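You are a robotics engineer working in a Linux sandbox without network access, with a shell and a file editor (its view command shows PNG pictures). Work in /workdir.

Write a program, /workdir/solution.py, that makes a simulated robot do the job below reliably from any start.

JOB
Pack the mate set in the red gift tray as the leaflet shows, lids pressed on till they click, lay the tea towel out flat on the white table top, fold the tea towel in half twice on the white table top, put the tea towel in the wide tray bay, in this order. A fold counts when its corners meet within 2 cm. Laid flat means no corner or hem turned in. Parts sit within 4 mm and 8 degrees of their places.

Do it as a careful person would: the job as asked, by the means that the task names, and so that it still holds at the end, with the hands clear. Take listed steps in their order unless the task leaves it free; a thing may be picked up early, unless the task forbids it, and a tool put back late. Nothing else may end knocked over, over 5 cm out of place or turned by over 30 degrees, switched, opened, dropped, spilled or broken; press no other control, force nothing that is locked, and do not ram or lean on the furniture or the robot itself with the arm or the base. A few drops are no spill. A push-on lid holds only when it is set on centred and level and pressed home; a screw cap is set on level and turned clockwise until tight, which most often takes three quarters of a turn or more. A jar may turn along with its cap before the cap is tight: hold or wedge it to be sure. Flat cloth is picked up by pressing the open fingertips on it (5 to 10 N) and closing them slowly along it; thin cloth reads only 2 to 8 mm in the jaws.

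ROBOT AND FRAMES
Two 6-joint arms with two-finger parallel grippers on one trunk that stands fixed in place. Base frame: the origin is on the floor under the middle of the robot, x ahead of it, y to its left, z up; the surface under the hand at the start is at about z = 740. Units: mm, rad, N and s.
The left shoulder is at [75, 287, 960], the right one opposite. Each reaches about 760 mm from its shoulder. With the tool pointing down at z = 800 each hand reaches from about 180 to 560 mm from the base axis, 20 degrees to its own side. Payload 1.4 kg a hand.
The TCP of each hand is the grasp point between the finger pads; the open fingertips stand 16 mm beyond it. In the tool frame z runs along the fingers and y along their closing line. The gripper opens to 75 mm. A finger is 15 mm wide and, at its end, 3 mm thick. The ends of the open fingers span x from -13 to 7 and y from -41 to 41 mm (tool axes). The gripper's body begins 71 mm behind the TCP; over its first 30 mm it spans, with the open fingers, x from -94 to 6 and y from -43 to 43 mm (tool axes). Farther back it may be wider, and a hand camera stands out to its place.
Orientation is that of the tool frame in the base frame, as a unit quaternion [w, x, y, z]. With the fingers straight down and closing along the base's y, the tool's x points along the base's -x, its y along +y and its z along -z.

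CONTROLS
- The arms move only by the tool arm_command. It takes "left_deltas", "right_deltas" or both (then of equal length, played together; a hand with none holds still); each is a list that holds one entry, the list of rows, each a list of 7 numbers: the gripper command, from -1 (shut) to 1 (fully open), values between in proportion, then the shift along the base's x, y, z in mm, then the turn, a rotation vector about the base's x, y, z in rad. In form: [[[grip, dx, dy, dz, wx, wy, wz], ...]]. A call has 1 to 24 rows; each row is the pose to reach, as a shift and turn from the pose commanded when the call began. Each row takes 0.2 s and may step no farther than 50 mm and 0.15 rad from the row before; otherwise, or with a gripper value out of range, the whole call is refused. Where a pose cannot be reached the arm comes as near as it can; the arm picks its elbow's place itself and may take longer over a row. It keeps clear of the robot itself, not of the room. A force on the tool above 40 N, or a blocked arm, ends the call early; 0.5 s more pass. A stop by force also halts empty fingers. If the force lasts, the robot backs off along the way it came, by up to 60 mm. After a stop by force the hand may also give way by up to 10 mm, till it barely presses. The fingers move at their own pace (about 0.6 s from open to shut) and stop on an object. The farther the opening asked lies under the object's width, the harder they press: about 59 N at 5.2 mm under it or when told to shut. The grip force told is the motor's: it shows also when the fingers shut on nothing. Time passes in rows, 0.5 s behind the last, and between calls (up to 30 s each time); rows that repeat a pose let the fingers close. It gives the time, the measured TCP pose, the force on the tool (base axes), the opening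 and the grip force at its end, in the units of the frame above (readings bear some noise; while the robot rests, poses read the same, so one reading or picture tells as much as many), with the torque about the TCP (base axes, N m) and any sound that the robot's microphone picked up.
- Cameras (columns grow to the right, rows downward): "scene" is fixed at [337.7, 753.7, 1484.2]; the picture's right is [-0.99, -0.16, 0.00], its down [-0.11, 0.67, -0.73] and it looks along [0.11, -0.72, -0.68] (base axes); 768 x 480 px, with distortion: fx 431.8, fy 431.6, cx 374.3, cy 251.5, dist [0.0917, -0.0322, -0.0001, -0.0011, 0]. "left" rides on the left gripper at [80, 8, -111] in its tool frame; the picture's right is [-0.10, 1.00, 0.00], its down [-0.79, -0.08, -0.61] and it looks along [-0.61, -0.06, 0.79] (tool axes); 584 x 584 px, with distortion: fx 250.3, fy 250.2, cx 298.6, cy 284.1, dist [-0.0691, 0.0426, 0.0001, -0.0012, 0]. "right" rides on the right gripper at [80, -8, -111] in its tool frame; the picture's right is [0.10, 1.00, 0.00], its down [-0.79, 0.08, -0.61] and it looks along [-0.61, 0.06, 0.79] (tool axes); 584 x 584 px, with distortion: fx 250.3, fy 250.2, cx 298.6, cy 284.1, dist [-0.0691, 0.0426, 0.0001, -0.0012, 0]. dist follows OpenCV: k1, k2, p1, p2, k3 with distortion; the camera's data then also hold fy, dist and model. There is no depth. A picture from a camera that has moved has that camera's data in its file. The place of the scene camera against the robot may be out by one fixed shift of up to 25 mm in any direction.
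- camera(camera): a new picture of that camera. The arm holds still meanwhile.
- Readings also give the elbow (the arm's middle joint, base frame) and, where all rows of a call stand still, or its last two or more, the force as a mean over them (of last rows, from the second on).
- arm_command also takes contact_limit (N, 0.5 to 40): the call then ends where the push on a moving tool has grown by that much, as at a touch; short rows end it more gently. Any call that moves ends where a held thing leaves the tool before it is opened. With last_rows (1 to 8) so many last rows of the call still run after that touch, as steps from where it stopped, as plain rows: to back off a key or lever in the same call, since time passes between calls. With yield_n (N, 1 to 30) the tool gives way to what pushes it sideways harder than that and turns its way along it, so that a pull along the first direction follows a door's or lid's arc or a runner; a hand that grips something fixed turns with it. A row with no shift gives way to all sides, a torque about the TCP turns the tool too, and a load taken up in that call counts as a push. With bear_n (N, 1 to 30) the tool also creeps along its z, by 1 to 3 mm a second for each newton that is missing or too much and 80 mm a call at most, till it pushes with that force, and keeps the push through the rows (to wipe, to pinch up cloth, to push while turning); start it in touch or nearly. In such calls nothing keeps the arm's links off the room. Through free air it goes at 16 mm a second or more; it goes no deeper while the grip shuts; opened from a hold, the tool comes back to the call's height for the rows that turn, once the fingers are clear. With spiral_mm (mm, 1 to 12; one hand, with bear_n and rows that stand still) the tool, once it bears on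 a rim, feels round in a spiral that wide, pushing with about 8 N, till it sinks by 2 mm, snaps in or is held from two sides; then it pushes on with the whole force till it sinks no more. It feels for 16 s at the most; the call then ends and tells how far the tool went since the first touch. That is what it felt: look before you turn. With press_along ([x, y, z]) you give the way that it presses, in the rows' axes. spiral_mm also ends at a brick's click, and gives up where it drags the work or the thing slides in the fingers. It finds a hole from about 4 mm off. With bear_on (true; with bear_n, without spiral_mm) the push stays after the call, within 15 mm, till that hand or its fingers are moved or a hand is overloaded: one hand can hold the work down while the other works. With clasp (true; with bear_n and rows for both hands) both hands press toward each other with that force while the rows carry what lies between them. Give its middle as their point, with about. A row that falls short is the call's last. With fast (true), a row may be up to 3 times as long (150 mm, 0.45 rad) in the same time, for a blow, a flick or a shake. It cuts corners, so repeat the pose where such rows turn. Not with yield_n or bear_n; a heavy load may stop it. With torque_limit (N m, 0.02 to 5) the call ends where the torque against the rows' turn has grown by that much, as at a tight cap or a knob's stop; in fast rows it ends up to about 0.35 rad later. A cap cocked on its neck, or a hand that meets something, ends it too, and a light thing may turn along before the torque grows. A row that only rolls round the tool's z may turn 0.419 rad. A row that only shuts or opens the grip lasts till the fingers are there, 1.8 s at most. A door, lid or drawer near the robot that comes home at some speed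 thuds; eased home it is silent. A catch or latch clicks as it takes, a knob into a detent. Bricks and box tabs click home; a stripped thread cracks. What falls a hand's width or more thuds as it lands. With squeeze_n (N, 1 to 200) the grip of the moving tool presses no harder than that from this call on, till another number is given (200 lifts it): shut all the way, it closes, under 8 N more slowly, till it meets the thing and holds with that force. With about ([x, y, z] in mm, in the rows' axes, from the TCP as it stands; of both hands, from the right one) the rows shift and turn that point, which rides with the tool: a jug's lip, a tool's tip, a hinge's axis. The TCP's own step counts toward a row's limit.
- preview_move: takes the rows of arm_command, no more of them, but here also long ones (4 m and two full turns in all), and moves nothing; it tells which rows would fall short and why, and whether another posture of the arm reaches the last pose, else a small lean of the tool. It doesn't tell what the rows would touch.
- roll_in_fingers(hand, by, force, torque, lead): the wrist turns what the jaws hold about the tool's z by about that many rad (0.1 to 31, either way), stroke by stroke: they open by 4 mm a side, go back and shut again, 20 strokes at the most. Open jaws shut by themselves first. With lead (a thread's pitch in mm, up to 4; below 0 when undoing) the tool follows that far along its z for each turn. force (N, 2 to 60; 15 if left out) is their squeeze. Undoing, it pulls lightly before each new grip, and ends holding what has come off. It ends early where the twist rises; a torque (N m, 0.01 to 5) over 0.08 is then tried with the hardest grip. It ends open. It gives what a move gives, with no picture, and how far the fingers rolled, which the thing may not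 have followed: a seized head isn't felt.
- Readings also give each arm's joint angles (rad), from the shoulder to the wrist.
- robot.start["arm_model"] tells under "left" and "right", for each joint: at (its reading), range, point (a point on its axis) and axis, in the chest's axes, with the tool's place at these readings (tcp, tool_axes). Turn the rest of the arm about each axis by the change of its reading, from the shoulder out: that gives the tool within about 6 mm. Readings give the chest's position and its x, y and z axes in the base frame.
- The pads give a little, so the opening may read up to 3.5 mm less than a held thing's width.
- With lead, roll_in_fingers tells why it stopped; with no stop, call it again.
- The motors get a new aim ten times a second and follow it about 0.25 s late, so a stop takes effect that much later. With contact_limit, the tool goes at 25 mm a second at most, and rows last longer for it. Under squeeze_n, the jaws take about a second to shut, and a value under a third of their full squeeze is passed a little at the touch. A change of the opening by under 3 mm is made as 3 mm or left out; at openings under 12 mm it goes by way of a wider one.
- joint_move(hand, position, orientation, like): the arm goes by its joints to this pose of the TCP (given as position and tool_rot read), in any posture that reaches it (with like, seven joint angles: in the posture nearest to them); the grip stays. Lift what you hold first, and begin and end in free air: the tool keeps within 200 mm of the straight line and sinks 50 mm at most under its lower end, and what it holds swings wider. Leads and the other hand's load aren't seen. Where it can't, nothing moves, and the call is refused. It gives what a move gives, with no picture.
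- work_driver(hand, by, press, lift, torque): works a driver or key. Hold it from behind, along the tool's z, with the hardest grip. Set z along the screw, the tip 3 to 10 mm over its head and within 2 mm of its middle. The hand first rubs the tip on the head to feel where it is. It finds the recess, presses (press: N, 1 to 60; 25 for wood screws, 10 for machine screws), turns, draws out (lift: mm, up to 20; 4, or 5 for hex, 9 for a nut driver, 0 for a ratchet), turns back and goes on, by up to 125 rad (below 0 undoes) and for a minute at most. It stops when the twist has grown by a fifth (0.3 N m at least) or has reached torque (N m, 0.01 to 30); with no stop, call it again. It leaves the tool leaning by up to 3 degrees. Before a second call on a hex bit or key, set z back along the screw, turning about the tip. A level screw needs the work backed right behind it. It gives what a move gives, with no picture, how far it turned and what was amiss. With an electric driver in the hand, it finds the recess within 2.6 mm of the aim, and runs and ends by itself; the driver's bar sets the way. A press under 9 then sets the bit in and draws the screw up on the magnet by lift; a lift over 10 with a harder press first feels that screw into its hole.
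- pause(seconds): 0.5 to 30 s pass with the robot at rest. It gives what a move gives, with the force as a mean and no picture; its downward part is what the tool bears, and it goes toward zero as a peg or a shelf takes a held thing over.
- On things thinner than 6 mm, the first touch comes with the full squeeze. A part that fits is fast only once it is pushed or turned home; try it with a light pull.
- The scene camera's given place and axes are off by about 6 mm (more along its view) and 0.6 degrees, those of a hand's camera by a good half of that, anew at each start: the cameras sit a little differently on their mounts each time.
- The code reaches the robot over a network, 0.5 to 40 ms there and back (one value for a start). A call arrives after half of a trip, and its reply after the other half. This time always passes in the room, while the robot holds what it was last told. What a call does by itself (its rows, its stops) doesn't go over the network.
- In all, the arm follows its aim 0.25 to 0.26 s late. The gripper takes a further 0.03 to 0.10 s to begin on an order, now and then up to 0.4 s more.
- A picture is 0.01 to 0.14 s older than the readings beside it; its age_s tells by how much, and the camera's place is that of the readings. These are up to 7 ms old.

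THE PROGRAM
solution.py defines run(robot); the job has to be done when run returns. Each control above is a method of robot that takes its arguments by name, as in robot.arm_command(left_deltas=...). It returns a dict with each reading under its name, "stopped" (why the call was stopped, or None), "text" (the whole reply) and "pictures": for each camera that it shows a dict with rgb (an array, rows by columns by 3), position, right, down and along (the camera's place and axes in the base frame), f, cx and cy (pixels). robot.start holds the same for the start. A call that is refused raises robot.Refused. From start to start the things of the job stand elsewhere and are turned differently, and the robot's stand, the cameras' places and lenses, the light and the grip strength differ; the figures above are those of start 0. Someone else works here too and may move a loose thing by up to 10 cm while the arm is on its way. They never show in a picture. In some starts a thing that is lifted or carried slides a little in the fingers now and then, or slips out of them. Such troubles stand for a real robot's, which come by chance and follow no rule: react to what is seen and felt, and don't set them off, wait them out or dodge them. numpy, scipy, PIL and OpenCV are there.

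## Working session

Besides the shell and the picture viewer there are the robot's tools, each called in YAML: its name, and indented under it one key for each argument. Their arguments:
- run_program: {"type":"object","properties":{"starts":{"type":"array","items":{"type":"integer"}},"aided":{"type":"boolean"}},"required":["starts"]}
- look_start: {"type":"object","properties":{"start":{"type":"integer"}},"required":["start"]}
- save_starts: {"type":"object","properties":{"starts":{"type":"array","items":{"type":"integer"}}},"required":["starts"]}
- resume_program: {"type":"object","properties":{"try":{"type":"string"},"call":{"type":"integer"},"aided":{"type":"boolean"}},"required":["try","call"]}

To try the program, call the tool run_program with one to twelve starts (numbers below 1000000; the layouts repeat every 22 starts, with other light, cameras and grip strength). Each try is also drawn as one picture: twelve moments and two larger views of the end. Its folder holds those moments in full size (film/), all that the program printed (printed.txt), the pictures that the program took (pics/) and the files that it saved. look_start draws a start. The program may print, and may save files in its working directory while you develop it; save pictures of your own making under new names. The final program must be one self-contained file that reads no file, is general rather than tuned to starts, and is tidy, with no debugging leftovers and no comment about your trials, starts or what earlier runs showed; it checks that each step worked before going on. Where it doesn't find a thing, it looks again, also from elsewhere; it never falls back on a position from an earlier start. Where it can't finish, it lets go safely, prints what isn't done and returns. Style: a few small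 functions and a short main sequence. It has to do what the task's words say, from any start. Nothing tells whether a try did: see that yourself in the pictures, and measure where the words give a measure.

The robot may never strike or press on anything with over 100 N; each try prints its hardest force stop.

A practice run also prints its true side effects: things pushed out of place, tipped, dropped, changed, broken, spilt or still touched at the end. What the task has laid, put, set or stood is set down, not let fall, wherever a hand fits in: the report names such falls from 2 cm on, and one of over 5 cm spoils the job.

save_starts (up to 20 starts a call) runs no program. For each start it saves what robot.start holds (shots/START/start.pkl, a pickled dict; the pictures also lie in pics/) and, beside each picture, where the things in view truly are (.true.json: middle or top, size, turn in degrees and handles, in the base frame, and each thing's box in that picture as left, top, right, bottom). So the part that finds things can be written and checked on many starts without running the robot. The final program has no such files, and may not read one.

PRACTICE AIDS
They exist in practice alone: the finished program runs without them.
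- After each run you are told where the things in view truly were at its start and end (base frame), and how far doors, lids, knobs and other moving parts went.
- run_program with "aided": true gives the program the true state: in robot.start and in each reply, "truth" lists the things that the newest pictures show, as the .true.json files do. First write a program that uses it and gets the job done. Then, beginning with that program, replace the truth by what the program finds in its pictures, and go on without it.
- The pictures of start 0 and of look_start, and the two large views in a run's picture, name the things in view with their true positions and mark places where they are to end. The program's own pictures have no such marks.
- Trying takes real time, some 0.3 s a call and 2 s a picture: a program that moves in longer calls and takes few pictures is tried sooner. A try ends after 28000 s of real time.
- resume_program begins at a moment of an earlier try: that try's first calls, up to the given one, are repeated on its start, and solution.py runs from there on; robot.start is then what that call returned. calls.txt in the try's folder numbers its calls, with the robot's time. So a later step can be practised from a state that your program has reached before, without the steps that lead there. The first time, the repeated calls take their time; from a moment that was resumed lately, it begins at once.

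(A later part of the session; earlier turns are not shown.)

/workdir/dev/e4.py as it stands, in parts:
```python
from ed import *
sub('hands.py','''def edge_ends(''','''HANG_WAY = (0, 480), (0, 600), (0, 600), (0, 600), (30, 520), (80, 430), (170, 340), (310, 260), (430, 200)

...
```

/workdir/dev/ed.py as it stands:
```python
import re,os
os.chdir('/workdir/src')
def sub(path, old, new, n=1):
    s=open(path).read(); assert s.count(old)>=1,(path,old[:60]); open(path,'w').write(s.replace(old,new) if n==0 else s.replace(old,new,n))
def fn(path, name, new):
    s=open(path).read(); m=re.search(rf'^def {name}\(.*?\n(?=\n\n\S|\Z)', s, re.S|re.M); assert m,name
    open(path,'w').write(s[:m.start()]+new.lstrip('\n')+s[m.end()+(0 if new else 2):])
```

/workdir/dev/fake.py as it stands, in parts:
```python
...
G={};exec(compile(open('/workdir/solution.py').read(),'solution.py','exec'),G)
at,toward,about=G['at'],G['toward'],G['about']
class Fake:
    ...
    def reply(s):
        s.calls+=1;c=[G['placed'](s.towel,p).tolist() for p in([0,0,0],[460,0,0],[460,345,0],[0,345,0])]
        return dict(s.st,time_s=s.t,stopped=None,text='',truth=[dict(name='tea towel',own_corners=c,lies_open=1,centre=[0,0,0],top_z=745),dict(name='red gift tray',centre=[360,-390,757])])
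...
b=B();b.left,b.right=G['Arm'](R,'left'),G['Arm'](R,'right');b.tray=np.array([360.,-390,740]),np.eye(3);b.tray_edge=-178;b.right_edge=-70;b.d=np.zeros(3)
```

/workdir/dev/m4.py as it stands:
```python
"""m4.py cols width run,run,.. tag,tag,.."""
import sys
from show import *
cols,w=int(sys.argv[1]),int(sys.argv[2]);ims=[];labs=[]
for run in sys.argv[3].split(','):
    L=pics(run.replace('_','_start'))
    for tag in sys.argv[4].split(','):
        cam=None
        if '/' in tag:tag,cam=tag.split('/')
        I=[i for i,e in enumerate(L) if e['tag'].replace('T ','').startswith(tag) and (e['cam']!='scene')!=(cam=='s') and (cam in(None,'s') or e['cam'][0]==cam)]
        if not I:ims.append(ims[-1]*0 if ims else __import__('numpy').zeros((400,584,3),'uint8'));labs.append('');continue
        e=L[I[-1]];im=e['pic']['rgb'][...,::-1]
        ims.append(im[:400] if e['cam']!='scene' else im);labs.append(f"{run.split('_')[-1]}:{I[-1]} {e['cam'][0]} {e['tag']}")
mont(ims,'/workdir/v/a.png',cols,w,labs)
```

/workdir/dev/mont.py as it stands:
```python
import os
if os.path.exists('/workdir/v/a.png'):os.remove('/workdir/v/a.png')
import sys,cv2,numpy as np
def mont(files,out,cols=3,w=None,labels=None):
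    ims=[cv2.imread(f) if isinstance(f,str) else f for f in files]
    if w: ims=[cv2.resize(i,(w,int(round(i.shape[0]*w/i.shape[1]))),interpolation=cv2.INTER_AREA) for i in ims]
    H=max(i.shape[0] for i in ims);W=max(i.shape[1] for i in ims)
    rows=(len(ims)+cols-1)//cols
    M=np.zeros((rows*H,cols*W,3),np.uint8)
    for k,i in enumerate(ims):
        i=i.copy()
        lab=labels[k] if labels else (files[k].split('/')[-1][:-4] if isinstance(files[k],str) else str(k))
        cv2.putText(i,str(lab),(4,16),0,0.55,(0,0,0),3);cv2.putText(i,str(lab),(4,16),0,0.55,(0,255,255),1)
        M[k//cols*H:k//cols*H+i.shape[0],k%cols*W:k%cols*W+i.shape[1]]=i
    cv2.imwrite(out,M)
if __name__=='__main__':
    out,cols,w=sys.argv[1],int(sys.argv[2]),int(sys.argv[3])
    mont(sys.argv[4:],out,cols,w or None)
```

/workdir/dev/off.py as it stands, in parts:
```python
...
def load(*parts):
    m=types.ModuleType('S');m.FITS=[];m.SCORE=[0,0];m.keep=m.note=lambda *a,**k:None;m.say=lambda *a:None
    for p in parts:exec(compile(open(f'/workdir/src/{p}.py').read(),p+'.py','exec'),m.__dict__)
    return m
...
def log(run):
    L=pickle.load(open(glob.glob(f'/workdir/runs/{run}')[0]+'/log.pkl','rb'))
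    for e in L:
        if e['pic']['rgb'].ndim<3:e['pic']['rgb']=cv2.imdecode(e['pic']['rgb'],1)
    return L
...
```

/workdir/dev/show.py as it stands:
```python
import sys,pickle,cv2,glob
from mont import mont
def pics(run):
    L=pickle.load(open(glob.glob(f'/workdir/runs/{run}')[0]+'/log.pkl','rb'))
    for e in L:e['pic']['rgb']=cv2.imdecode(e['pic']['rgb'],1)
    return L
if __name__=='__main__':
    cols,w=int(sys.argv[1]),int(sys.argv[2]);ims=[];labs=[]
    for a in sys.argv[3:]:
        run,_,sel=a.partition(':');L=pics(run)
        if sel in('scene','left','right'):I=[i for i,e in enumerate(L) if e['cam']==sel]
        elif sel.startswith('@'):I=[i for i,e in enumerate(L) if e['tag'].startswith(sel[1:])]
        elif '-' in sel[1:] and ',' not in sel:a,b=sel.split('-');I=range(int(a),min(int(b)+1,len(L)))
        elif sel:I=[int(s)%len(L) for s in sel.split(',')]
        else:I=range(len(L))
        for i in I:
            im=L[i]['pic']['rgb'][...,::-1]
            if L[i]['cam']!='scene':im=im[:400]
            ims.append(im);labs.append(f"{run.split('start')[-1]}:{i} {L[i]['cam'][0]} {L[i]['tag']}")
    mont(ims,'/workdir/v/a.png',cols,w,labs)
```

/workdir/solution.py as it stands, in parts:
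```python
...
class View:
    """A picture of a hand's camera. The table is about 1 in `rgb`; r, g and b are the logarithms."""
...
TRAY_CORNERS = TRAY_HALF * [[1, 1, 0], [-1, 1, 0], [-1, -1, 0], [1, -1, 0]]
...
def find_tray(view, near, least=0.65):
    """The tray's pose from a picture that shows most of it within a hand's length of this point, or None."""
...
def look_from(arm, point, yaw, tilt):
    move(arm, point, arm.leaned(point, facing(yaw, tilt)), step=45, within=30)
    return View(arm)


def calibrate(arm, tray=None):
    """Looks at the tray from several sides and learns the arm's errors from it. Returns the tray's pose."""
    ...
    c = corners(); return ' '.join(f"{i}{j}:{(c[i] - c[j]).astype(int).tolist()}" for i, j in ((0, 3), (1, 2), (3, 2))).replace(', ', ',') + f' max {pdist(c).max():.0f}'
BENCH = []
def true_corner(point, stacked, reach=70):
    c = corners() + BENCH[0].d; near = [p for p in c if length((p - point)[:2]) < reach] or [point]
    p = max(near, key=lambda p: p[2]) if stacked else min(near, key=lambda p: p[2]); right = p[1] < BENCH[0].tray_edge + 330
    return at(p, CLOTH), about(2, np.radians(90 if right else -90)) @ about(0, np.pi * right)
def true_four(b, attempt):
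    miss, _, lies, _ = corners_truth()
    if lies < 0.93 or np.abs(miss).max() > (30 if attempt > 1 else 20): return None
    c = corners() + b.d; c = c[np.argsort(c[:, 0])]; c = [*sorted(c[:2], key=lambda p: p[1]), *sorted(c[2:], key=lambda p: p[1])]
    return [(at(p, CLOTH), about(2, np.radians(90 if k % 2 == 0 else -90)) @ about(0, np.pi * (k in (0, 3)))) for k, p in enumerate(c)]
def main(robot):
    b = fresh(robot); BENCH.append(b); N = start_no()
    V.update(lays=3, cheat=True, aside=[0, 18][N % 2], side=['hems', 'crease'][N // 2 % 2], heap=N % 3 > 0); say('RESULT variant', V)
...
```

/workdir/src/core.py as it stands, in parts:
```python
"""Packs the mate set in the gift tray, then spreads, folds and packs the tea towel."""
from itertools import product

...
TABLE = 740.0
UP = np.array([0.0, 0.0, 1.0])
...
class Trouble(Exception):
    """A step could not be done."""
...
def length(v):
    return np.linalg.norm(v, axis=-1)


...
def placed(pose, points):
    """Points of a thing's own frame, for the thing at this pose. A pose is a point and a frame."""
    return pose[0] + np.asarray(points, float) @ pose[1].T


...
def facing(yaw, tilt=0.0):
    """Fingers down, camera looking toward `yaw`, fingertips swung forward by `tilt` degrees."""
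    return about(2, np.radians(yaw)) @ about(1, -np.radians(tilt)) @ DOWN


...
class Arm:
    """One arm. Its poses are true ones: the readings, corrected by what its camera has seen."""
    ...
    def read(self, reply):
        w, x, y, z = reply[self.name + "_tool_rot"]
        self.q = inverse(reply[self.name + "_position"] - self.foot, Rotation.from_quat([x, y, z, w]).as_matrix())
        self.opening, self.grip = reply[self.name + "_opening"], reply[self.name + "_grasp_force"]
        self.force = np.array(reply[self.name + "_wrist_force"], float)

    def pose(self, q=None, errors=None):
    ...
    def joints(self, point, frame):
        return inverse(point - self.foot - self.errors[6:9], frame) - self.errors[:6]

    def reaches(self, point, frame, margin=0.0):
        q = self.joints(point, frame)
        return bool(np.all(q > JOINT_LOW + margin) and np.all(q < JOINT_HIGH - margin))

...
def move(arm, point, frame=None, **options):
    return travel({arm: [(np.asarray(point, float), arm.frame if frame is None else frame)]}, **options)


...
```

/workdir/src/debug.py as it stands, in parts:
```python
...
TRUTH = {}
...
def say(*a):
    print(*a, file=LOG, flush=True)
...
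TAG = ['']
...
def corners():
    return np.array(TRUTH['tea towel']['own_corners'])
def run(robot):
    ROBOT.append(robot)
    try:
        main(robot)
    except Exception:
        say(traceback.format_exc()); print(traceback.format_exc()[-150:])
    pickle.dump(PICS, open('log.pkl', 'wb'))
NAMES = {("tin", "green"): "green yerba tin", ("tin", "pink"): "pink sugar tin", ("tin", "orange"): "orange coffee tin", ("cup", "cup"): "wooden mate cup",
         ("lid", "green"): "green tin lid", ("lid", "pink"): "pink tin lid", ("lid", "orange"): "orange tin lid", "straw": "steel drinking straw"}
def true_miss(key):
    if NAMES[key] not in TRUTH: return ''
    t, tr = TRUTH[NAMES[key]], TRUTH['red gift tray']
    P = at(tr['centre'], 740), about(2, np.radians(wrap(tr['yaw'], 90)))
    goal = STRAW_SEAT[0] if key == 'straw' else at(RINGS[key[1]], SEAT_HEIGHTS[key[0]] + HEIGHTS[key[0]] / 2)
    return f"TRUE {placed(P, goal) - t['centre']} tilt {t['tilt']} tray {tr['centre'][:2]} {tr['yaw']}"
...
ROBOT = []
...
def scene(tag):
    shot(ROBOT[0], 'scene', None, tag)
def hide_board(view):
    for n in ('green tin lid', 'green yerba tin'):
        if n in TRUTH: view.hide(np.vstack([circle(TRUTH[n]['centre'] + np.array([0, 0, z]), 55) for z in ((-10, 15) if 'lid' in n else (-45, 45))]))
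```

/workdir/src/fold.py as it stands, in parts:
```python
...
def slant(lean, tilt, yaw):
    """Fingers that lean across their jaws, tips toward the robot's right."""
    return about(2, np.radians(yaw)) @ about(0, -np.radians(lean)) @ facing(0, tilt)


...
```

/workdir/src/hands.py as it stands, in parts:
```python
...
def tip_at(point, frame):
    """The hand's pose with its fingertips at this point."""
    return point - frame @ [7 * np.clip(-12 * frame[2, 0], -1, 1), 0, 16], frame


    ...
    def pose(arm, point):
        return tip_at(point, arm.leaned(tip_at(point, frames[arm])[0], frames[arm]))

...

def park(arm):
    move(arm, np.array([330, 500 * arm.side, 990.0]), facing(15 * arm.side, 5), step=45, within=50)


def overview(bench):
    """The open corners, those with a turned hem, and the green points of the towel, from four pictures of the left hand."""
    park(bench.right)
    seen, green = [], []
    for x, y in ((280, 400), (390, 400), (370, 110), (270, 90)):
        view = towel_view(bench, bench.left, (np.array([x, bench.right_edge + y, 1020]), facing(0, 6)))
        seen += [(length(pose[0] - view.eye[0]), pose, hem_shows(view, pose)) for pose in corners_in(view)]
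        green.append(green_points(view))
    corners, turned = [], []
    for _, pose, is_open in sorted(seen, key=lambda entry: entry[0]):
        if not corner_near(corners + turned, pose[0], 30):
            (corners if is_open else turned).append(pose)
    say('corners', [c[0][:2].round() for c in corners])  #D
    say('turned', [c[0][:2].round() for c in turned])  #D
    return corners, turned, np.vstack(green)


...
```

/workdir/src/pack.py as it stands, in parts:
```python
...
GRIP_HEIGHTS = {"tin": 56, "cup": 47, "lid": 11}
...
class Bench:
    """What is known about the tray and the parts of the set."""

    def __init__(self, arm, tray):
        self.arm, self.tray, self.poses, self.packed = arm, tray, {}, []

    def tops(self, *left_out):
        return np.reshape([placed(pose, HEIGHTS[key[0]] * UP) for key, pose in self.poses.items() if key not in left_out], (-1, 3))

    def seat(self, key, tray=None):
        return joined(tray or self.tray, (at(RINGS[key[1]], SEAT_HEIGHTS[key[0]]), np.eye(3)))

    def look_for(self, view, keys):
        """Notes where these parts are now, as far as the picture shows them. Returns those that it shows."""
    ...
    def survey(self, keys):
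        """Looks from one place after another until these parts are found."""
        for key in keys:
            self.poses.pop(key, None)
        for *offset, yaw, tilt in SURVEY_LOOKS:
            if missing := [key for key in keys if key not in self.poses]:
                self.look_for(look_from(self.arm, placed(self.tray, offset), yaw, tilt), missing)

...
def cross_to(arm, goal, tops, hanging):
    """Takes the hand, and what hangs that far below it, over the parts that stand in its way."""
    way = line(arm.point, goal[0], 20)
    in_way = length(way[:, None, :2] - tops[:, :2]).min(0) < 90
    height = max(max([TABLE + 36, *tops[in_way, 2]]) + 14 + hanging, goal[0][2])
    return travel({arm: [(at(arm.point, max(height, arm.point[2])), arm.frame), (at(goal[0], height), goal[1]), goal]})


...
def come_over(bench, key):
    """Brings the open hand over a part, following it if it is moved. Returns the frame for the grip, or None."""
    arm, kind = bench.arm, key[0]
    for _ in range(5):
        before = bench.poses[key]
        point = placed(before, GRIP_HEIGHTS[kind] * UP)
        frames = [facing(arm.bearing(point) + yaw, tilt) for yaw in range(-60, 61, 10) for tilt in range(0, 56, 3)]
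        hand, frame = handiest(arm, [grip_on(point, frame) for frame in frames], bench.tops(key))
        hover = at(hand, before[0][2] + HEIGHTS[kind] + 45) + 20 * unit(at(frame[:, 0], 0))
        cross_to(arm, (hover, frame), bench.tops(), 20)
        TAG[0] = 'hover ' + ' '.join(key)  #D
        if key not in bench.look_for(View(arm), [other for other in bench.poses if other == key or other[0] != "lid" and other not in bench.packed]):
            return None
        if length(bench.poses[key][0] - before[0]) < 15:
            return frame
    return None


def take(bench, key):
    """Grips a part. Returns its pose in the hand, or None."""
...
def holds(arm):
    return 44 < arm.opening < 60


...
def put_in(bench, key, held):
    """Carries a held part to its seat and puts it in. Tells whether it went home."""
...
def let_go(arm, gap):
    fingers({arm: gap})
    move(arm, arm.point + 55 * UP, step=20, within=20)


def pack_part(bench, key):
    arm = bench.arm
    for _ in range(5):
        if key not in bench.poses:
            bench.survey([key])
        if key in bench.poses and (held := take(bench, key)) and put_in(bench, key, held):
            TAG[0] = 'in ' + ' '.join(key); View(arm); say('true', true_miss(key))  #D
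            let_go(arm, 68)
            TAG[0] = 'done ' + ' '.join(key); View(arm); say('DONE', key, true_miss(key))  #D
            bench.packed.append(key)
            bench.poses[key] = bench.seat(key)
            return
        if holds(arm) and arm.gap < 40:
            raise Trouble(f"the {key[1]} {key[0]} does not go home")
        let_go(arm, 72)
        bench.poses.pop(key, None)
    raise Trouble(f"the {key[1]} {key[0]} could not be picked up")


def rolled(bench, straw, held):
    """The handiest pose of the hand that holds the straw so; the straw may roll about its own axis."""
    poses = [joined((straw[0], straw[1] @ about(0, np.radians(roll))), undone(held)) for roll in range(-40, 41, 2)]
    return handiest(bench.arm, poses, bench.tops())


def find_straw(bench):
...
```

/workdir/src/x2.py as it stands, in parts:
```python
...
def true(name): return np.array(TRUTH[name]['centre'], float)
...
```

```bash
cd /workdir; ls runs/049_start40 runs/011_start* | head -40; for r in runs/011_start*; do echo $r; awk '/^  t[0-9]/{t=$1; w=$2} /^(DONE|Trace|.*Trouble)/{print t, w, substr($0,1,150)}' $r/log.txt; done; grep -h '^cal' runs/049_start3[6-9]/log.txt; ls dev
```

```text
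runs/011_start0:
calls.txt
film
film.png
log.pkl
log.txt
pics
printed.txt
solution.py

runs/011_start12:
calls.txt
film
film.png
log.pkl
log.txt
pics
printed.txt
solution.py

runs/011_start3:
calls.txt
film
film.png
log.pkl
log.txt
pics
printed.txt
solution.py

runs/011_start7:
calls.txt
film
film.png
log.pkl
log.txt
pics
printed.txt
solution.py

runs/011_start0
t43.1 r52 DONE ('tin', 'green') TRUE [-1.   0.  -0.5] tilt 0 tray [360.0, -390.0] -90.0
t66.2 r83 DONE ('tin', 'pink') TRUE [ 0.   1.  -0.5] tilt 0 tray [360.0, -390.0] -90.0
t93.6 r116 DONE ('tin', 'orange') TRUE [ 0.   0.  -0.5] tilt 0 tray [360.0, -390.0] -90.0
t116.8 r147 DONE ('lid', 'green') TRUE [-1.  0.  0.] tilt 0 tray [360.0, -390.0] -90.0
t146.8 r188 DONE ('lid', 'pink') TRUE [1. 0. 0.] tilt 0 tray [360.0, -390.0] -90.0
t167.3 r214 DONE ('lid', 'orange') TRUE [1. 0. 0.] tilt 0 tray [360.0, -390.0] -90.0
t197.3 r256 DONE ('cup', 'cup') TRUE [1.  0.  0.5] tilt 0 tray [360.0, -390.0] -90.0
t226.8 r294 DONE straw [ 0.4  1.2 -1.6] [np.float32(0.588697), np.float64(0.6857142857142857)] TRUE [ 1.  -0.5  0. ] tilt 9 tray [360.0, -390.0] -90.0
runs/011_start12
t41.6 r51 DONE ('tin', 'green') TRUE [ 0.  -1.  -0.5] tilt 0 tray [310.0, -390.0] -90.0
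t65.5 r82 DONE ('tin', 'pink') TRUE [ 0.  -1.  -0.5] tilt 0 tray [310.0, -390.0] -90.0
t91.4 r112 DONE ('tin', 'orange') TRUE [-1.   0.  -0.5] tilt 0 tray [310.0, -390.0] -90.0
t115.1 r143 DONE ('lid', 'green') TRUE [0. 0. 0.] tilt 0 tray [310.0, -390.0] -90.0
t138.6 r175 DONE ('lid', 'pink') TRUE [-1. -1.  0.] tilt 0 tray [310.0, -390.0] -90.0
t159.8 r201 DONE ('lid', 'orange') TRUE [-1.  1.  0.] tilt 0 tray [310.0, -390.0] -90.0
t183.3 r233 DONE ('cup', 'cup') TRUE [1.  0.  0.5] tilt 0 tray [310.0, -390.0] -90.0
t209.0 r266 DONE straw [-0.4  0.6 -2.2] [np.float32(0.5765967), np.float64(0.7)] TRUE [ 1.  -0.5  0. ] tilt 9 tray [310.0, -390.0] -90.0
runs/011_start3
t49.0 r60 DONE ('tin', 'green') TRUE [ 0.   0.  -0.5] tilt 0 tray [310.0, -390.0] -90.0
t72.9 r93 DONE ('tin', 'pink') TRUE [-1.   1.  -0.5] tilt 0 tray [310.0, -390.0] -90.0
t98.2 r124 DONE ('tin', 'orange') TRUE [ 0.  -1.  -0.5] tilt 0 tray [310.0, -390.0] -90.0
t122.1 r156 DONE ('lid', 'green') TRUE [0. 0. 0.] tilt 0 tray [310.0, -390.0] -90.0
t157.2 r203 DONE ('lid', 'pink') TRUE [1. 0. 0.] tilt 0 tray [310.0, -390.0] -90.0
t194.2 r251 DONE ('lid', 'orange') TRUE [0.7 0.4 0. ] tilt 0 tray [227.0, -433.0] -100.0
t220.2 r291 DONE ('cup', 'cup') TRUE [-0.9  0.7  0.5] tilt 0 tray [227.0, -433.0] -100.0
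t237.0 r306 DONE straw None [np.float32(0.21338552), np.float64(0.023809523809523808)] TRUE [-401.3  -30.    -1. ] tilt 9 tray [227.0, -433.0] -100.0
t251.1 r319 DONE straw None [np.float32(0.21679303), np.float64(0.3)] TRUE [-401.3  -30.    -1. ] tilt 9 tray [227.0, -433.0] -100.0
t263.7 r330 DONE straw None [np.float32(0.063623145), np.float64(0.21428571428571427)] TRUE [-401.3  -30.    -1. ] tilt 9 tray [227.0, -433.0] -100.0
t278.1 r344 DONE straw None [np.float32(0.21904187), np.float64(0.0)] TRUE [-401.3  -30.    -1. ] tilt 9 tray [227.0, -433.0] -100.0
t291.4 r358 DONE straw None [np.float32(4.0371588e-18), np.float64(0.0)] TRUE [-401.3  -30.    -1. ] tilt 9 tray [227.0, -433.0] -100.0
t291.4 r358 Traceback (most recent call last):
t291.4 r358     raise Trouble("the straw does not lie in its clips")
t291.4 r358 <run_path>.Trouble: the straw does not lie in its clips
runs/011_start7
t42.4 r53 DONE ('tin', 'green') TRUE [ 0.   0.  -0.5] tilt 0 tray [310.0, -290.0] -90.0
t68.9 r87 DONE ('tin', 'pink') TRUE [ 0.   0.  -0.5] tilt 0 tray [310.0, -290.0] -90.0
t94.5 r116 DONE ('tin', 'orange') TRUE [ 0.   0.  -0.5] tilt 0 tray [310.0, -290.0] -90.0
t117.2 r145 DONE ('lid', 'green') TRUE [0. 0. 0.] tilt 0 tray [310.0, -290.0] -90.0
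t146.9 r185 DONE ('lid', 'pink') TRUE [0. 0. 0.] tilt 0 tray [310.0, -290.0] -90.0
t168.1 r210 DONE ('lid', 'orange') TRUE [0. 1. 0.] tilt 0 tray [310.0, -290.0] -90.0
t191.7 r243 DONE ('cup', 'cup') TRUE [0.  0.  0.5] tilt 0 tray [310.0, -290.0] -90.0
t219.4 r278 DONE straw [4.1 1.6 1.3] [np.float32(0.6007258), np.float64(0.5)] TRUE [ 2.  -3.5  0. ] tilt 9 tray [310.0, -290.0] -90.0
t226.1 r285 DONE straw [3.9 1.4 0.7] [np.float32(0.632733), np.float64(0.5285714285714286)] TRUE [ 2.  -3.5  0. ] tilt 9 tray [310.0, -290.0] -90.0
t243.2 r307 DONE straw None [np.float32(0.61089545), np.float64(0.44285714285714284)] TRUE [ 0.  -1.5  0. ] tilt 9 tray [310.0, -290.0] -90.0
t247.9 r311 Traceback (most recent call last):
t247.9 r311     raise Trouble(f"it is out of the {arm.name} hand's reach")
t247.9 r311 <run_path>.Trouble: it is out of the right hand's reach
cal [ 312.3 -384.6  740. ] [ 0.  -0.4  0.1 -0.3  1.6  2.2] [-0.3  0.4 -2.4] [-0.7  1.6  0.5] [2.  3.8 1.5 2.1]
cal [ 312.3 -384.6  740. ] [-0.4  0.1 -0.1 -1.7  0.8 -0.4] [-3.6  5.3 -5.2] [ 0.1 -1.3  1.6] [3.7 1.1 1.6 2.7]
cal [ 305.8 -391.1  740. ] [ 0.  -0.2  0.4  1.3  0.8 -1.6] [-0.3  0.4 -3.4] [-0.6 -0.8 -5.8] [3.9 2.6 2.4 1.2]
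cal [ 305.8 -391.1  740. ] [-0.5  0.3 -0.1 -0.3 -0.   2.2] [-6.5  0.2 -2.8] [-0.4 -0.2  5.6] [4.2 1.1 1.5 2.7]
cal [ 304.6 -384.6  740. ] [-0.  -0.   0.2  1.8  2.7  0.9] [-0.3  0.4 -1.3] [ 0.8  3.2 -2.4] [3.6 3.4 2.2 1. ]
cal [ 304.6 -384.6  740. ] [-0.1  0.1 -0.1  0.   1.2  0.1] [-12.5   1.7  -2.8] [ 0.9 -1.8 -3.7] [2.1 1.5 1.3 3.3]
cal [ 328.1 -386.2  740. ] [ 0.  -0.6 -0.4 -3.4  1.7 -0.6] [-0.4  0.4 -2.6] [-2.9  0.1  0.7] [2.9 2.5 1.5 1.5]
cal [ 328.1 -386.2  740. ] [ 0.8  0.5  0.1  0.9 -0.3  4.4] [16.4  0.9 -0.4] [ 3.3  2.4 -3.9] [4.3 1.1 1.7 2.8]
c1.py
ch1.py
ch2.py
ch3.py
ch4.py
ch5.py
chain.py
crop.py
cz.py
dry.py
dry2.py
dry3.py
dry4.py
dry5.py
dry6.py
dry7.py
dry8.py
e1.py
e2.py
e3.py
e4.py
ear.pkl
ears.py
ed.py
fake.py
fing.py
fit1.py
fit2.pkl
fit2.py
fit3.py
g1.py
g2.py
g3.py
h2.py
h3.py
heap.py
k1.pkl
k1.py
k2.py
k3.py
kin.py
l1.py
l2.py
last.sh
lean.pkl
lg.sh
lib0.py
ln.py
m1.py
m2.py
m3.py
m4.py
mont.py
off.py
p1.py
q1.py
q2.py
q3.py
q4.out
q4.py
q5.py
q6.py
q7.py
q8.py
r1.py
r2.py
r3.py
reach6.py
s1.py
s2.py
s3.py
sc.py
show.py
stack.pkl
state.py
sum.py
sum2.py
t1.py
t2.py
top.py
vis.py
w1.py
w2.py
w3.py
w4.py
z.py
zc.py
zk.py
zs.py
zz.py
```

```bash
cd /workdir/dev; cat off.py; cat q4.py; cat > q9.py <<'E'
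import glob,pickle,numpy as np,os
for r in sorted(glob.glob('/workdir/runs/0[01]*')+glob.glob('/workdir/runs/04[6-9]*')):
    try:L=pickle.load(open(r+'/log.pkl','rb'))
    except Exception:continue
    last={}
    for i,e in enumerate(L):
        for t in e.get('truth') or []:
            if 'centre' not in t or t['name']=='tea towel':continue
            c=np.array(t['centre']);n=t['name']
            if n in last and 12<np.linalg.norm((c-last[n])[:2])<110 and abs(c[2]-last[n][2])<3:print(os.path.basename(r),i,e['tag'],n,(c-last[n]).round())
            last[n]=c
E
timeout 500 python3 q9.py
```

```text
"""offline harness: load src parts, rebuild Views from logs"""
import sys,pickle,cv2,glob,types,numpy as np
from mont import mont
np.set_printoptions(precision=1,suppress=True,linewidth=200)
def load(*parts):
    m=types.ModuleType('S');m.FITS=[];m.SCORE=[0,0];m.keep=m.note=lambda *a,**k:None;m.say=lambda *a:None
    for p in parts:exec(compile(open(f'/workdir/src/{p}.py').read(),p+'.py','exec'),m.__dict__)
    return m
class Rob:
    def __init__(s,start):s.start=start;s.pic=None
    def camera(s,camera):return dict(pictures={camera:s.pic})
def start(n):return pickle.load(open(f'/workdir/shots/{n}/start.pkl','rb'))
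def view(S,arm,pic):
    arm.robot.pic=pic;return S.View(arm)
def log(run):
    L=pickle.load(open(glob.glob(f'/workdir/runs/{run}')[0]+'/log.pkl','rb'))
    for e in L:
        if e['pic']['rgb'].ndim<3:e['pic']['rgb']=cv2.imdecode(e['pic']['rgb'],1)
    return L
def replay(S,e):
    del S.FITS[:-3];arm=S.Arm.__new__(S.Arm);arm.__dict__.update(e['arm']);arm.robot=Rob(None);v=view(S,arm,e['pic']);v.raw=e['pic']['rgb'];return v
def canvas(v,sc=2,gamma=.75):
    im=getattr(v,'raw',v.rgb*190);im=(np.clip(im/255.,0,1)**gamma*255).astype(np.uint8)
    return cv2.resize(im[...,::-1],None,fx=sc,fy=sc,interpolation=cv2.INTER_CUBIC)
def dots(im,uv,sc=2,col=(0,255,255),r=1):
    for u in (np.reshape(uv,(-1,2))+.5)*sc-.5:
        if abs(u).max()<5000:cv2.circle(im,(int(u[0]*16),int(u[1]*16)),int(16*r),col,-1,cv2.LINE_AA,4)
    return im
def drawfit(S,v,pose,sc=2,im=None,k=-1):
    im=canvas(v,sc) if im is None else im;found,hit=S.FITS[k];i=0
    for w,P,px,n in found:
        h=hit[i:i+len(P)];i+=len(P)
        if w is v:uv=v.project(S.placed(pose,P));dots(im,uv[h],sc,(0,255,0));dots(im,uv[~h],sc,(255,0,255))
    return im
def crop(im,uv,r,sc=2):
    u,w=(np.array(uv)*sc).astype(int);r=int(r*sc);return cv2.getRectSubPix(im,(2*r,2*r),(float(u),float(w)))
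def th(e,n):return next((t for t in e['truth'] or [] if t['name']==n),None)
"""collects corner detections from overview pictures with truth"""
from c1 import *
S=load('core','vision','tray','towel','hands')
out=[]
for run in sorted(map(os.path.basename,glob.glob('/workdir/runs/04[78]_*')+glob.glob('/workdir/runs/03[6-9]_*'))):
    try:L=data(run)
    except Exception as ex:continue
    for i,e in enumerate(L):
        if e['tag']!='T overview' or not th(e,'tea towel') or th(e,'tea towel')['lies_open']<.85:continue
        S.FITS.clear();S.SCORE.clear();v=replay(S,e);c=np.array(th(e,'tea towel')['own_corners'])+e['d']
        for pose in S.corners_in(v):
            k=S.length((c-pose[0])[:,:2]).argmin()
            # true inset of the corner, from the other three
            o=[(k+1)%4,(k+2)%4,(k+3)%4];ideal=c[o[0]]+c[o[2]]-c[o[1]]
            x,y=np.meshgrid(np.arange(-40,70.),np.arange(-40,70.),indexing='ij');P=S.placed(pose,np.dstack([x,y,0*x]));uv=v.project(P)
            out.append(dict(run=run,i=i,k=int(k),off=S.placed(S.undone(pose),c[k]),inset=(c[k]-ideal)@pose[1],z=c[k][2]-741,dist=S.length(pose[0]-v.eye[0]),hem=S.hem_shows(v,pose),
              rgb=np.float32(np.dstack([S.sample(v.rgb[...,j],uv) for j in range(3)])),free=S.sample(v.free,uv,0)))
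pickle.dump(out,open('ear.pkl','wb'));print(len(out))Traceback (most recent call last):
  File "/workdir/dev/q9.py", line 10, in <module>
    if n in last and 12<np.linalg.norm((c-last[n])[:2])<110 and abs(c[2]-last[n][2])<3:print(os.path.basename(r),i,e['tag'],n,(c-last[n]).round())
                                                                                                                   ~^^^^^^^
KeyError: 'tag'
```

```bash
cd /workdir/dev; sed -i "s/e\['tag'\]/e.get('tag')/" q9.py; timeout 550 python3 q9.py; grep -il "someone\|moved" /workdir/runs/*/calls.txt | head
```

```text
003_start0 4 None red gift tray [-43. -10.   0.]
003_start0 5 None red gift tray [13.  2.  0.]
008_start0 22 hover pink sugar tin pink sugar tin [-34. -43.   0.]
008_start3 22 hover pink sugar tin pink sugar tin [21. 32.  0.]
011_start0 49 over lid pink pink tin lid [12. -7. -1.]
011_start3 60 over lid orange orange coffee tin [-97. -43.   0.]
011_start3 60 over lid orange red gift tray [-83. -43.   0.]
011_start7 14 hover tin pink pink sugar tin [-11. -59.   0.]
017_start10 36 lay mate set leaflet [15.  1.  0.]
017_start10 42 T end mate set leaflet [ 8. 10.  0.]
017_start7 36 T overview orange coffee tin [ -3. -16.   1.]
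017_start8 36 T overview orange coffee tin [ -2. -12.   1.]
017_start8 50 T overview orange coffee tin [  1. -12.   1.]
018_start1 37 lay mate set leaflet [14.  0.  0.]
018_start4 21 lay mate set leaflet [20. -1.  0.]
047_start26 28 fold1 hang mate set leaflet [16.  3.  0.]
```

```bash
cd /workdir/dev; cat > r4.py <<'E'
from fake import *
np.set_printoptions(linewidth=200)
arm=b.left;tip_at,slant=G['tip_at'],G['slant']
for edge in (525,575,625):
  for yaw in (-8,0,8):
    row=[]
    for x in (270,290,310,330,350,370):
        hem=at([x,edge+28],742)
        t=next((t for t in range(-8,40,2) if arm.reaches(*tip_at(at(hem+[0,-10,0],780),slant(35,t,yaw)),0.03)),40)
        fr=slant(35,max(t,4),yaw);out=toward(yaw+90)
        P=[tip_at(at(hem+o*out,740+z)-37*fr[:,1],fr) for o,z in ((22,70),(22,-37),(10,-47),(-25,-47))]
        row.append((t,''.join('.' if arm.reaches(*p,0.0) else 'X' for p in P),int(min(G['off_base'](p) for p in P))))
    print(edge,yaw,row)
E
python3 r4.py; grep -h "RESULT held\|RESULT edge" /workdir/runs/049_start46/log.txt | cut -c1-80; grep -A14 "RESULT turned 4 " /workdir/runs/049_start40/log.txt | cut -c1-190
```

```text
525 -8 [(2, 'X...', 72), (6, 'X...', 77), (10, 'X...', 80), (12, 'X...', 88), (14, 'X...', 97), (18, 'X...', 104)]
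525 0 [(-2, 'X...', 61), (2, 'X...', 68), (4, 'X...', 78), (6, 'X...', 88), (10, 'X...', 94), (12, 'X...', 106)]
525 8 [(-6, '....', 49), (-4, '....', 57), (0, 'X...', 68), (2, 'X...', 82), (4, 'X...', 98), (6, 'X...', 112)]
575 -8 [(24, 'X...', 109), (26, 'X...', 108), (26, 'X...', 109), (28, 'X...', 112), (30, 'X...', 117), (30, 'X...', 125)]
575 0 [(14, 'X...', 100), (16, 'X...', 100), (18, 'X...', 102), (20, 'X...', 105), (20, 'X...', 114), (22, 'X...', 122)]
575 8 [(8, 'X...', 93), (10, 'X...', 94), (12, 'X...', 97), (14, 'X...', 102), (14, 'X...', 113), (16, 'X...', 122)]
625 -8 [(40, 'X...', 137), (40, 'X...', 144), (40, 'X...', 149), (40, 'X...', 150), (40, 'XX..', 153), (40, 'XX..', 159)]
625 0 [(34, 'X...', 133), (34, 'X...', 133), (34, 'X...', 134), (34, 'X...', 136), (34, 'X...', 141), (36, 'X...', 146)]
625 8 [(24, 'X...', 124), (24, 'X...', 124), (24, 'X...', 127), (26, 'X...', 129), (26, 'X...', 136), (28, 'X...', 142)]
RESULT edge 704.0778116209921 way 156 03:[-2,-19,5] 12:[-1,9,5] 32:[-4,469,0] ma
RESULT edge 704.0778116209921 way 4 03:[-1,-15,13] 12:[0,9,5] 32:[23,473,-11] ma
RESULT held 2.5 35 28
RESULT held 59.0 35 22
RESULT turned 4 03:[7,-8,-4] 12:[-5,0,5] 32:[-17,9,12] max 23
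  t317.1 r748 l n16 [362.4 540.3 728.3] e [0.5 1.6 3.4] [-0.6  0.2  0.9] F [0.9 3.6 0.2] op 75.0  
  t318.6 r755 l n5 [347.1 508.8 728.3] e [1.3 0.5 3.2] [ 0.2 -0.3  0.4] F [1.  3.2 0.6] op 75.0  
  t319.5 r759 l n2 [347.1 508.8 728.3] e [ 1.5 -0.7  3.2] [ 0.1 -0.3 -0.4] F [-1.2 -1.   2.6] op 75.0  
  t320.5 r762 l n2 [347.1 508.8 728.3] e [-0.3  0.9  2.1] [-0.4  0.3  0.4] F [-0.4 -0.9  5.2] op 75.0  
PIC 45 left T under [[457, 451, 749], [462, 450, 746], [467, 449, 741], [448, 460, 753]] 0.26 765.0
  t323.1 r774 l n10 [357.9 531.1 769.7] e [ -2.6   1.5 -11.2] [ 1.  -0.1 -0.9] F [-2.4 -2.6  1.4] op 4.9  
RESULT held 4.9 35 40
PIC 46 left T held [[471, 485, 752], [475, 485, 748], [480, 484, 742], [462, 495, 759]] 0.24 780.0
  t328.5 r793 l n52 [341.9 267.9 979. ] e [ 1.8  0.7 -5. ] [ 0.4  0.2 -0. ] F [2.9 2.2 0.7] op 4.9  
  t333.9 r810 l n52 [ 329.1 -237.3  968. ] e [-1.   0.7 -8.7] [0.6 0.8 0.5] F [-3.2  3.1  0.3] op 4.9  
  t335.2 r814 l n52 [ 329.1 -279.3  961.5] e [-1.8 -0.9 -0.1] [ 0.1 -0.  -0. ] F [-1.3  2.7 -0.6] op 4.9  
PIC 47 left T carried [[401, -305, 892], [386, -292, 873], [412, -273, 884], [400, -307, 907]] 0.12 979.0
PIC 48 scene carried [[397, -301, 890], [386, -292, 872], [410, -271, 883], [399, -306, 906]] 0.12 980.0
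RESULT carried 03:[-2,5,-16] 12:[-24,-21,-11] 32:[-11,-35,23] max 43
```

```bash
cd /workdir/dev; cat > r4.py <<'E'
from fake import *
np.set_printoptions(linewidth=200,precision=2)
arm=b.left;tip_at,slant=G['tip_at'],G['slant']
for edge in (575,625):
  for lean in (20,25,30,35):
    row=[]
    for x in (250,290,330,370):
        hem=at([x,edge+22],742)
        t=next((t for t in range(-8,40,2) if arm.reaches(*tip_at(at(hem+[0,-10,0],780),slant(lean,t,0)),0.03)),40)
        row.append(t)
    print(edge,lean,row,arm.joints(*tip_at(at(hem+[0,-10,0],780),slant(lean,10,0))))
E
python3 r4.py; python3 - <<'E'
import json,glob
for n in range(22):
    T=json.load(open(glob.glob(f'/workdir/shots/{n}/pics/*scene.true.json')[0]))
    T=T if isinstance(T,list) else T.get('things',T)
    print(n,[(t['name'][:8],t['centre'][:2]) for t in T if t['name'] in('red gift tray','tea towel') or 'table' in t['name']])
E
python3 m4.py 4 480 049_46 "aim,under,held,arc low,arc laid,fold2 done,slide,fold1 laid/l"
```

```text
575 20 [-8, -8, -6, 2] [ 0.82  1.04  1.03  1.21 -0.36  0.81]
575 25 [-8, -4, 2, 8] [ 0.84  1.14  0.86  1.36 -0.42  0.85]
575 30 [-2, 6, 10, 14] [ 0.86  1.29  0.61  1.54 -0.47  0.88]
575 35 [12, 14, 18, 22] [ 0.88  1.49  0.24  1.79 -0.52  0.92]
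625 20 [-6, 0, 8, 14] [ 0.88  1.38  0.36  1.57 -0.36  0.88]
625 25 [6, 12, 16, 22] [ 0.9   1.45  0.24  1.69 -0.41  0.91]
625 30 [18, 20, 24, 28] [ 0.92  1.47  0.24  1.75 -0.45  0.95]
625 35 [32, 32, 32, 34] [ 0.93  1.5   0.24  1.82 -0.5   0.98]Traceback (most recent call last):
  File "<stdin>", line 5, in <module>
KeyError: 'centre'
```

View /workdir/v/a.png

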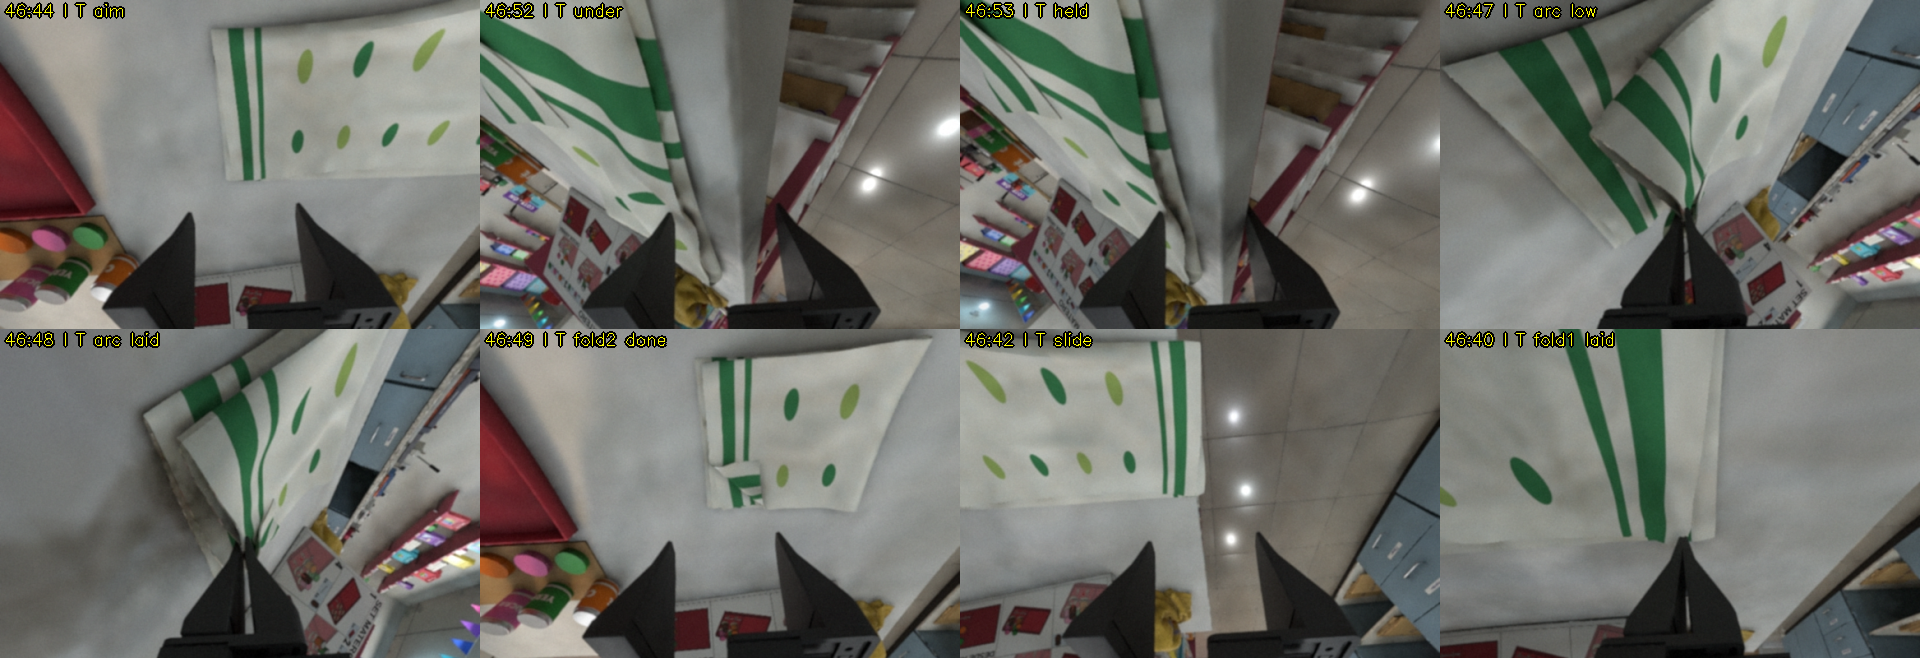

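```bash
cd /workdir/src; cp hands.py hands_v8.py; cp fold.py fold_v8.py; cp towel.py towel_v8.py; cp pack.py pack_v8.py; cd ../dev; cat > e5.py <<'E'
from ed import *
sub('core.py','''        self.force = np.array(reply[self.name + "_wrist_force"], float)
''','''        self.time = reply["time_s"]
        self.force = np.array(reply[self.name + "_wrist_force"], float)  #D
''')
open('core.py','a').write('''

def park(arm):
    move(arm, np.array([330, 500 * arm.side, 990.0]), facing(15 * arm.side, 5), step=45, within=50)
''')
fn('hands.py','park','')
sub('pack.py','''    """What is known about the tray and the parts of the set."""

    def __init__(self, arm, tray):
        self.arm, self.tray, self.poses, self.packed = arm, tray, {}, []
''','''    """The arms, and what is known about the table, the tray and the parts of the set."""

    def __init__(self, left, right, tray):
        self.left, self.right, self.tray, self.poses, self.packed = left, right, tray, {}, []
        self.table_edge = None

    @property
    def tray_edge(self):
        """The y of the tray's left side. The towel is worked on between there and the table's left edge."""
        return placed(self.tray, TRAY_CORNERS)[:, 1].max()

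    @property
    def right_edge(self):
        """The y at which the right end of the spread towel is to lie."""
        return max(self.tray_edge + 50, -70)

    @property
    def late(self):
        return max(self.left.time, self.right.time) > PATIENCE
''')
sub('pack.py','self.arm','self.right',0)
sub('pack.py','bench.arm','bench.right',0)
sub('pack.py','PAD = ','PATIENCE = 1200.0  # seconds; after that a doubtful step is reported instead of being done again\nPAD = ')
fn('pack.py','pack_part','''
def pack_part(bench, key):
    """Packs one part. If it does not go home, it is put back and taken afresh."""
    arm = bench.right
    for _ in range(5):
        if key not in bench.poses:
            bench.survey([key])
        if key in bench.poses and (held := take(bench, key)):
            taken = arm.pose()
            with suppress(Trouble):
                if put_in(bench, key, held):
                    TAG[0] = 'in ' + ' '.join(key); say('true', true_miss(key))  #D
                    let_go(arm, 68)
                    TAG[0] = 'done ' + ' '.join(key); View(arm); say('DONE', key, true_miss(key))  #D
                    bench.packed.append(key)
                    bench.poses[key] = bench.seat(key)
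                    return
            say('RESULT not home', key, arm.opening)  #D
            if holds(arm):
                cross_to(arm, (taken[0] + 20 * UP, taken[1]), bench.tops(key), GRIP_HEIGHTS[key[0]] + 15)
                move(arm, *taken, step=10)
        let_go(arm, 72)
        bench.poses.pop(key, None)
    raise Trouble(f"the {key[1]} {key[0]} is not packed")
''')
sub('core.py','from itertools import product','from collections import namedtuple\nfrom contextlib import suppress\nfrom itertools import product')
open('main.py','w').write('''

# ---------------------------------------------------------------- the job

def set_up(robot):
    """Learns the errors of both arms from the tray, and does it again if the tray was moved meanwhile."""
    left, right = Arm(robot, "left"), Arm(robot, "right")
    for _ in range(3):
        tray = calibrate(right)
        move(right, [330, -580, 1000], facing(-30, 10), step=45, within=30)
        calibrate(left, tray)
        park(left)
        seen = find_tray(look_from(right, tray[0] + [-70, 0, 250], 0, 0), tray[0])
        if seen and length((seen[0] - tray[0])[:2]) < 15:
            return Bench(left, right, tray)
    raise Trouble("the tray is not found")


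def run(robot):
    try:
        bench = set_up(robot)
    except Trouble as trouble:
        print(f"Nothing is done: {trouble}.")
        return
    begin(bench)  #D
    for step in (pack_set, pack_towel):
        try:
            step(bench)
        except (Trouble, robot.Refused) as trouble:
            say('RESULT NOT DONE', trouble)  #D
            print(f"Not done: {trouble}.")
    park(bench.left)
    park(bench.right)
''')
sub('debug.py','def run(robot):\n    ROBOT','main = run\ndef run(robot):\n    ROBOT')
sub('debug.py','    ROBOT.append(robot)\n','    ROBOT.append(robot); TAG[0] = "cal"\n')
s=open('debug.py').read();s=s[:s.index('def hide_board')]+'''BENCH = []
V = {}
def begin(b):
    BENCH.append(b); TAG[0] = 'survey'
    if TRUTH: b.d = b.tray[0] - at(TRUTH['red gift tray']['centre'], TABLE)
def corners_truth():
    if 'tea towel' not in TRUTH: return ''
    c = corners(); return (pdist(c[:, :2]) - pdist([[0, 0], [465, 0], [465, 349], [0, 349]])).round().astype(int).tolist(), (c[:, 2] - 741).astype(int).tolist(), TRUTH['tea towel']['lies_open'], TRUTH['tea towel']['top_z']
def pairs():
    if 'tea towel' not in TRUTH: return ''
    c = corners(); return ' '.join(f"{i}{j}:{(c[i] - c[j]).astype(int).tolist()}" for i, j in ((0, 3), (1, 2), (3, 2))).replace(', ', ',') + f' max {pdist(c).max():.0f}'
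'''
open('debug.py','w').write(s)
open('x30.py','w').write('''def pack_towel(b):
    TAG[0] = 'end'; look_from(b.right, b.tray[0] + [-50, -60, 240], 0, 0)
    for k in NAMES: say('FINAL', k, true_miss(k))
''')
E
python3 e5.py; cd ..; python3 build.py core vision tray parts pack main debug x30; python3 -m pyflakes solution.py 2>&1 | head; grep -n "def \(park\|holds\)" solution.py
```

```text
python3.13: No module named pyflakes
294:def park(arm):
852:def holds(arm):
```

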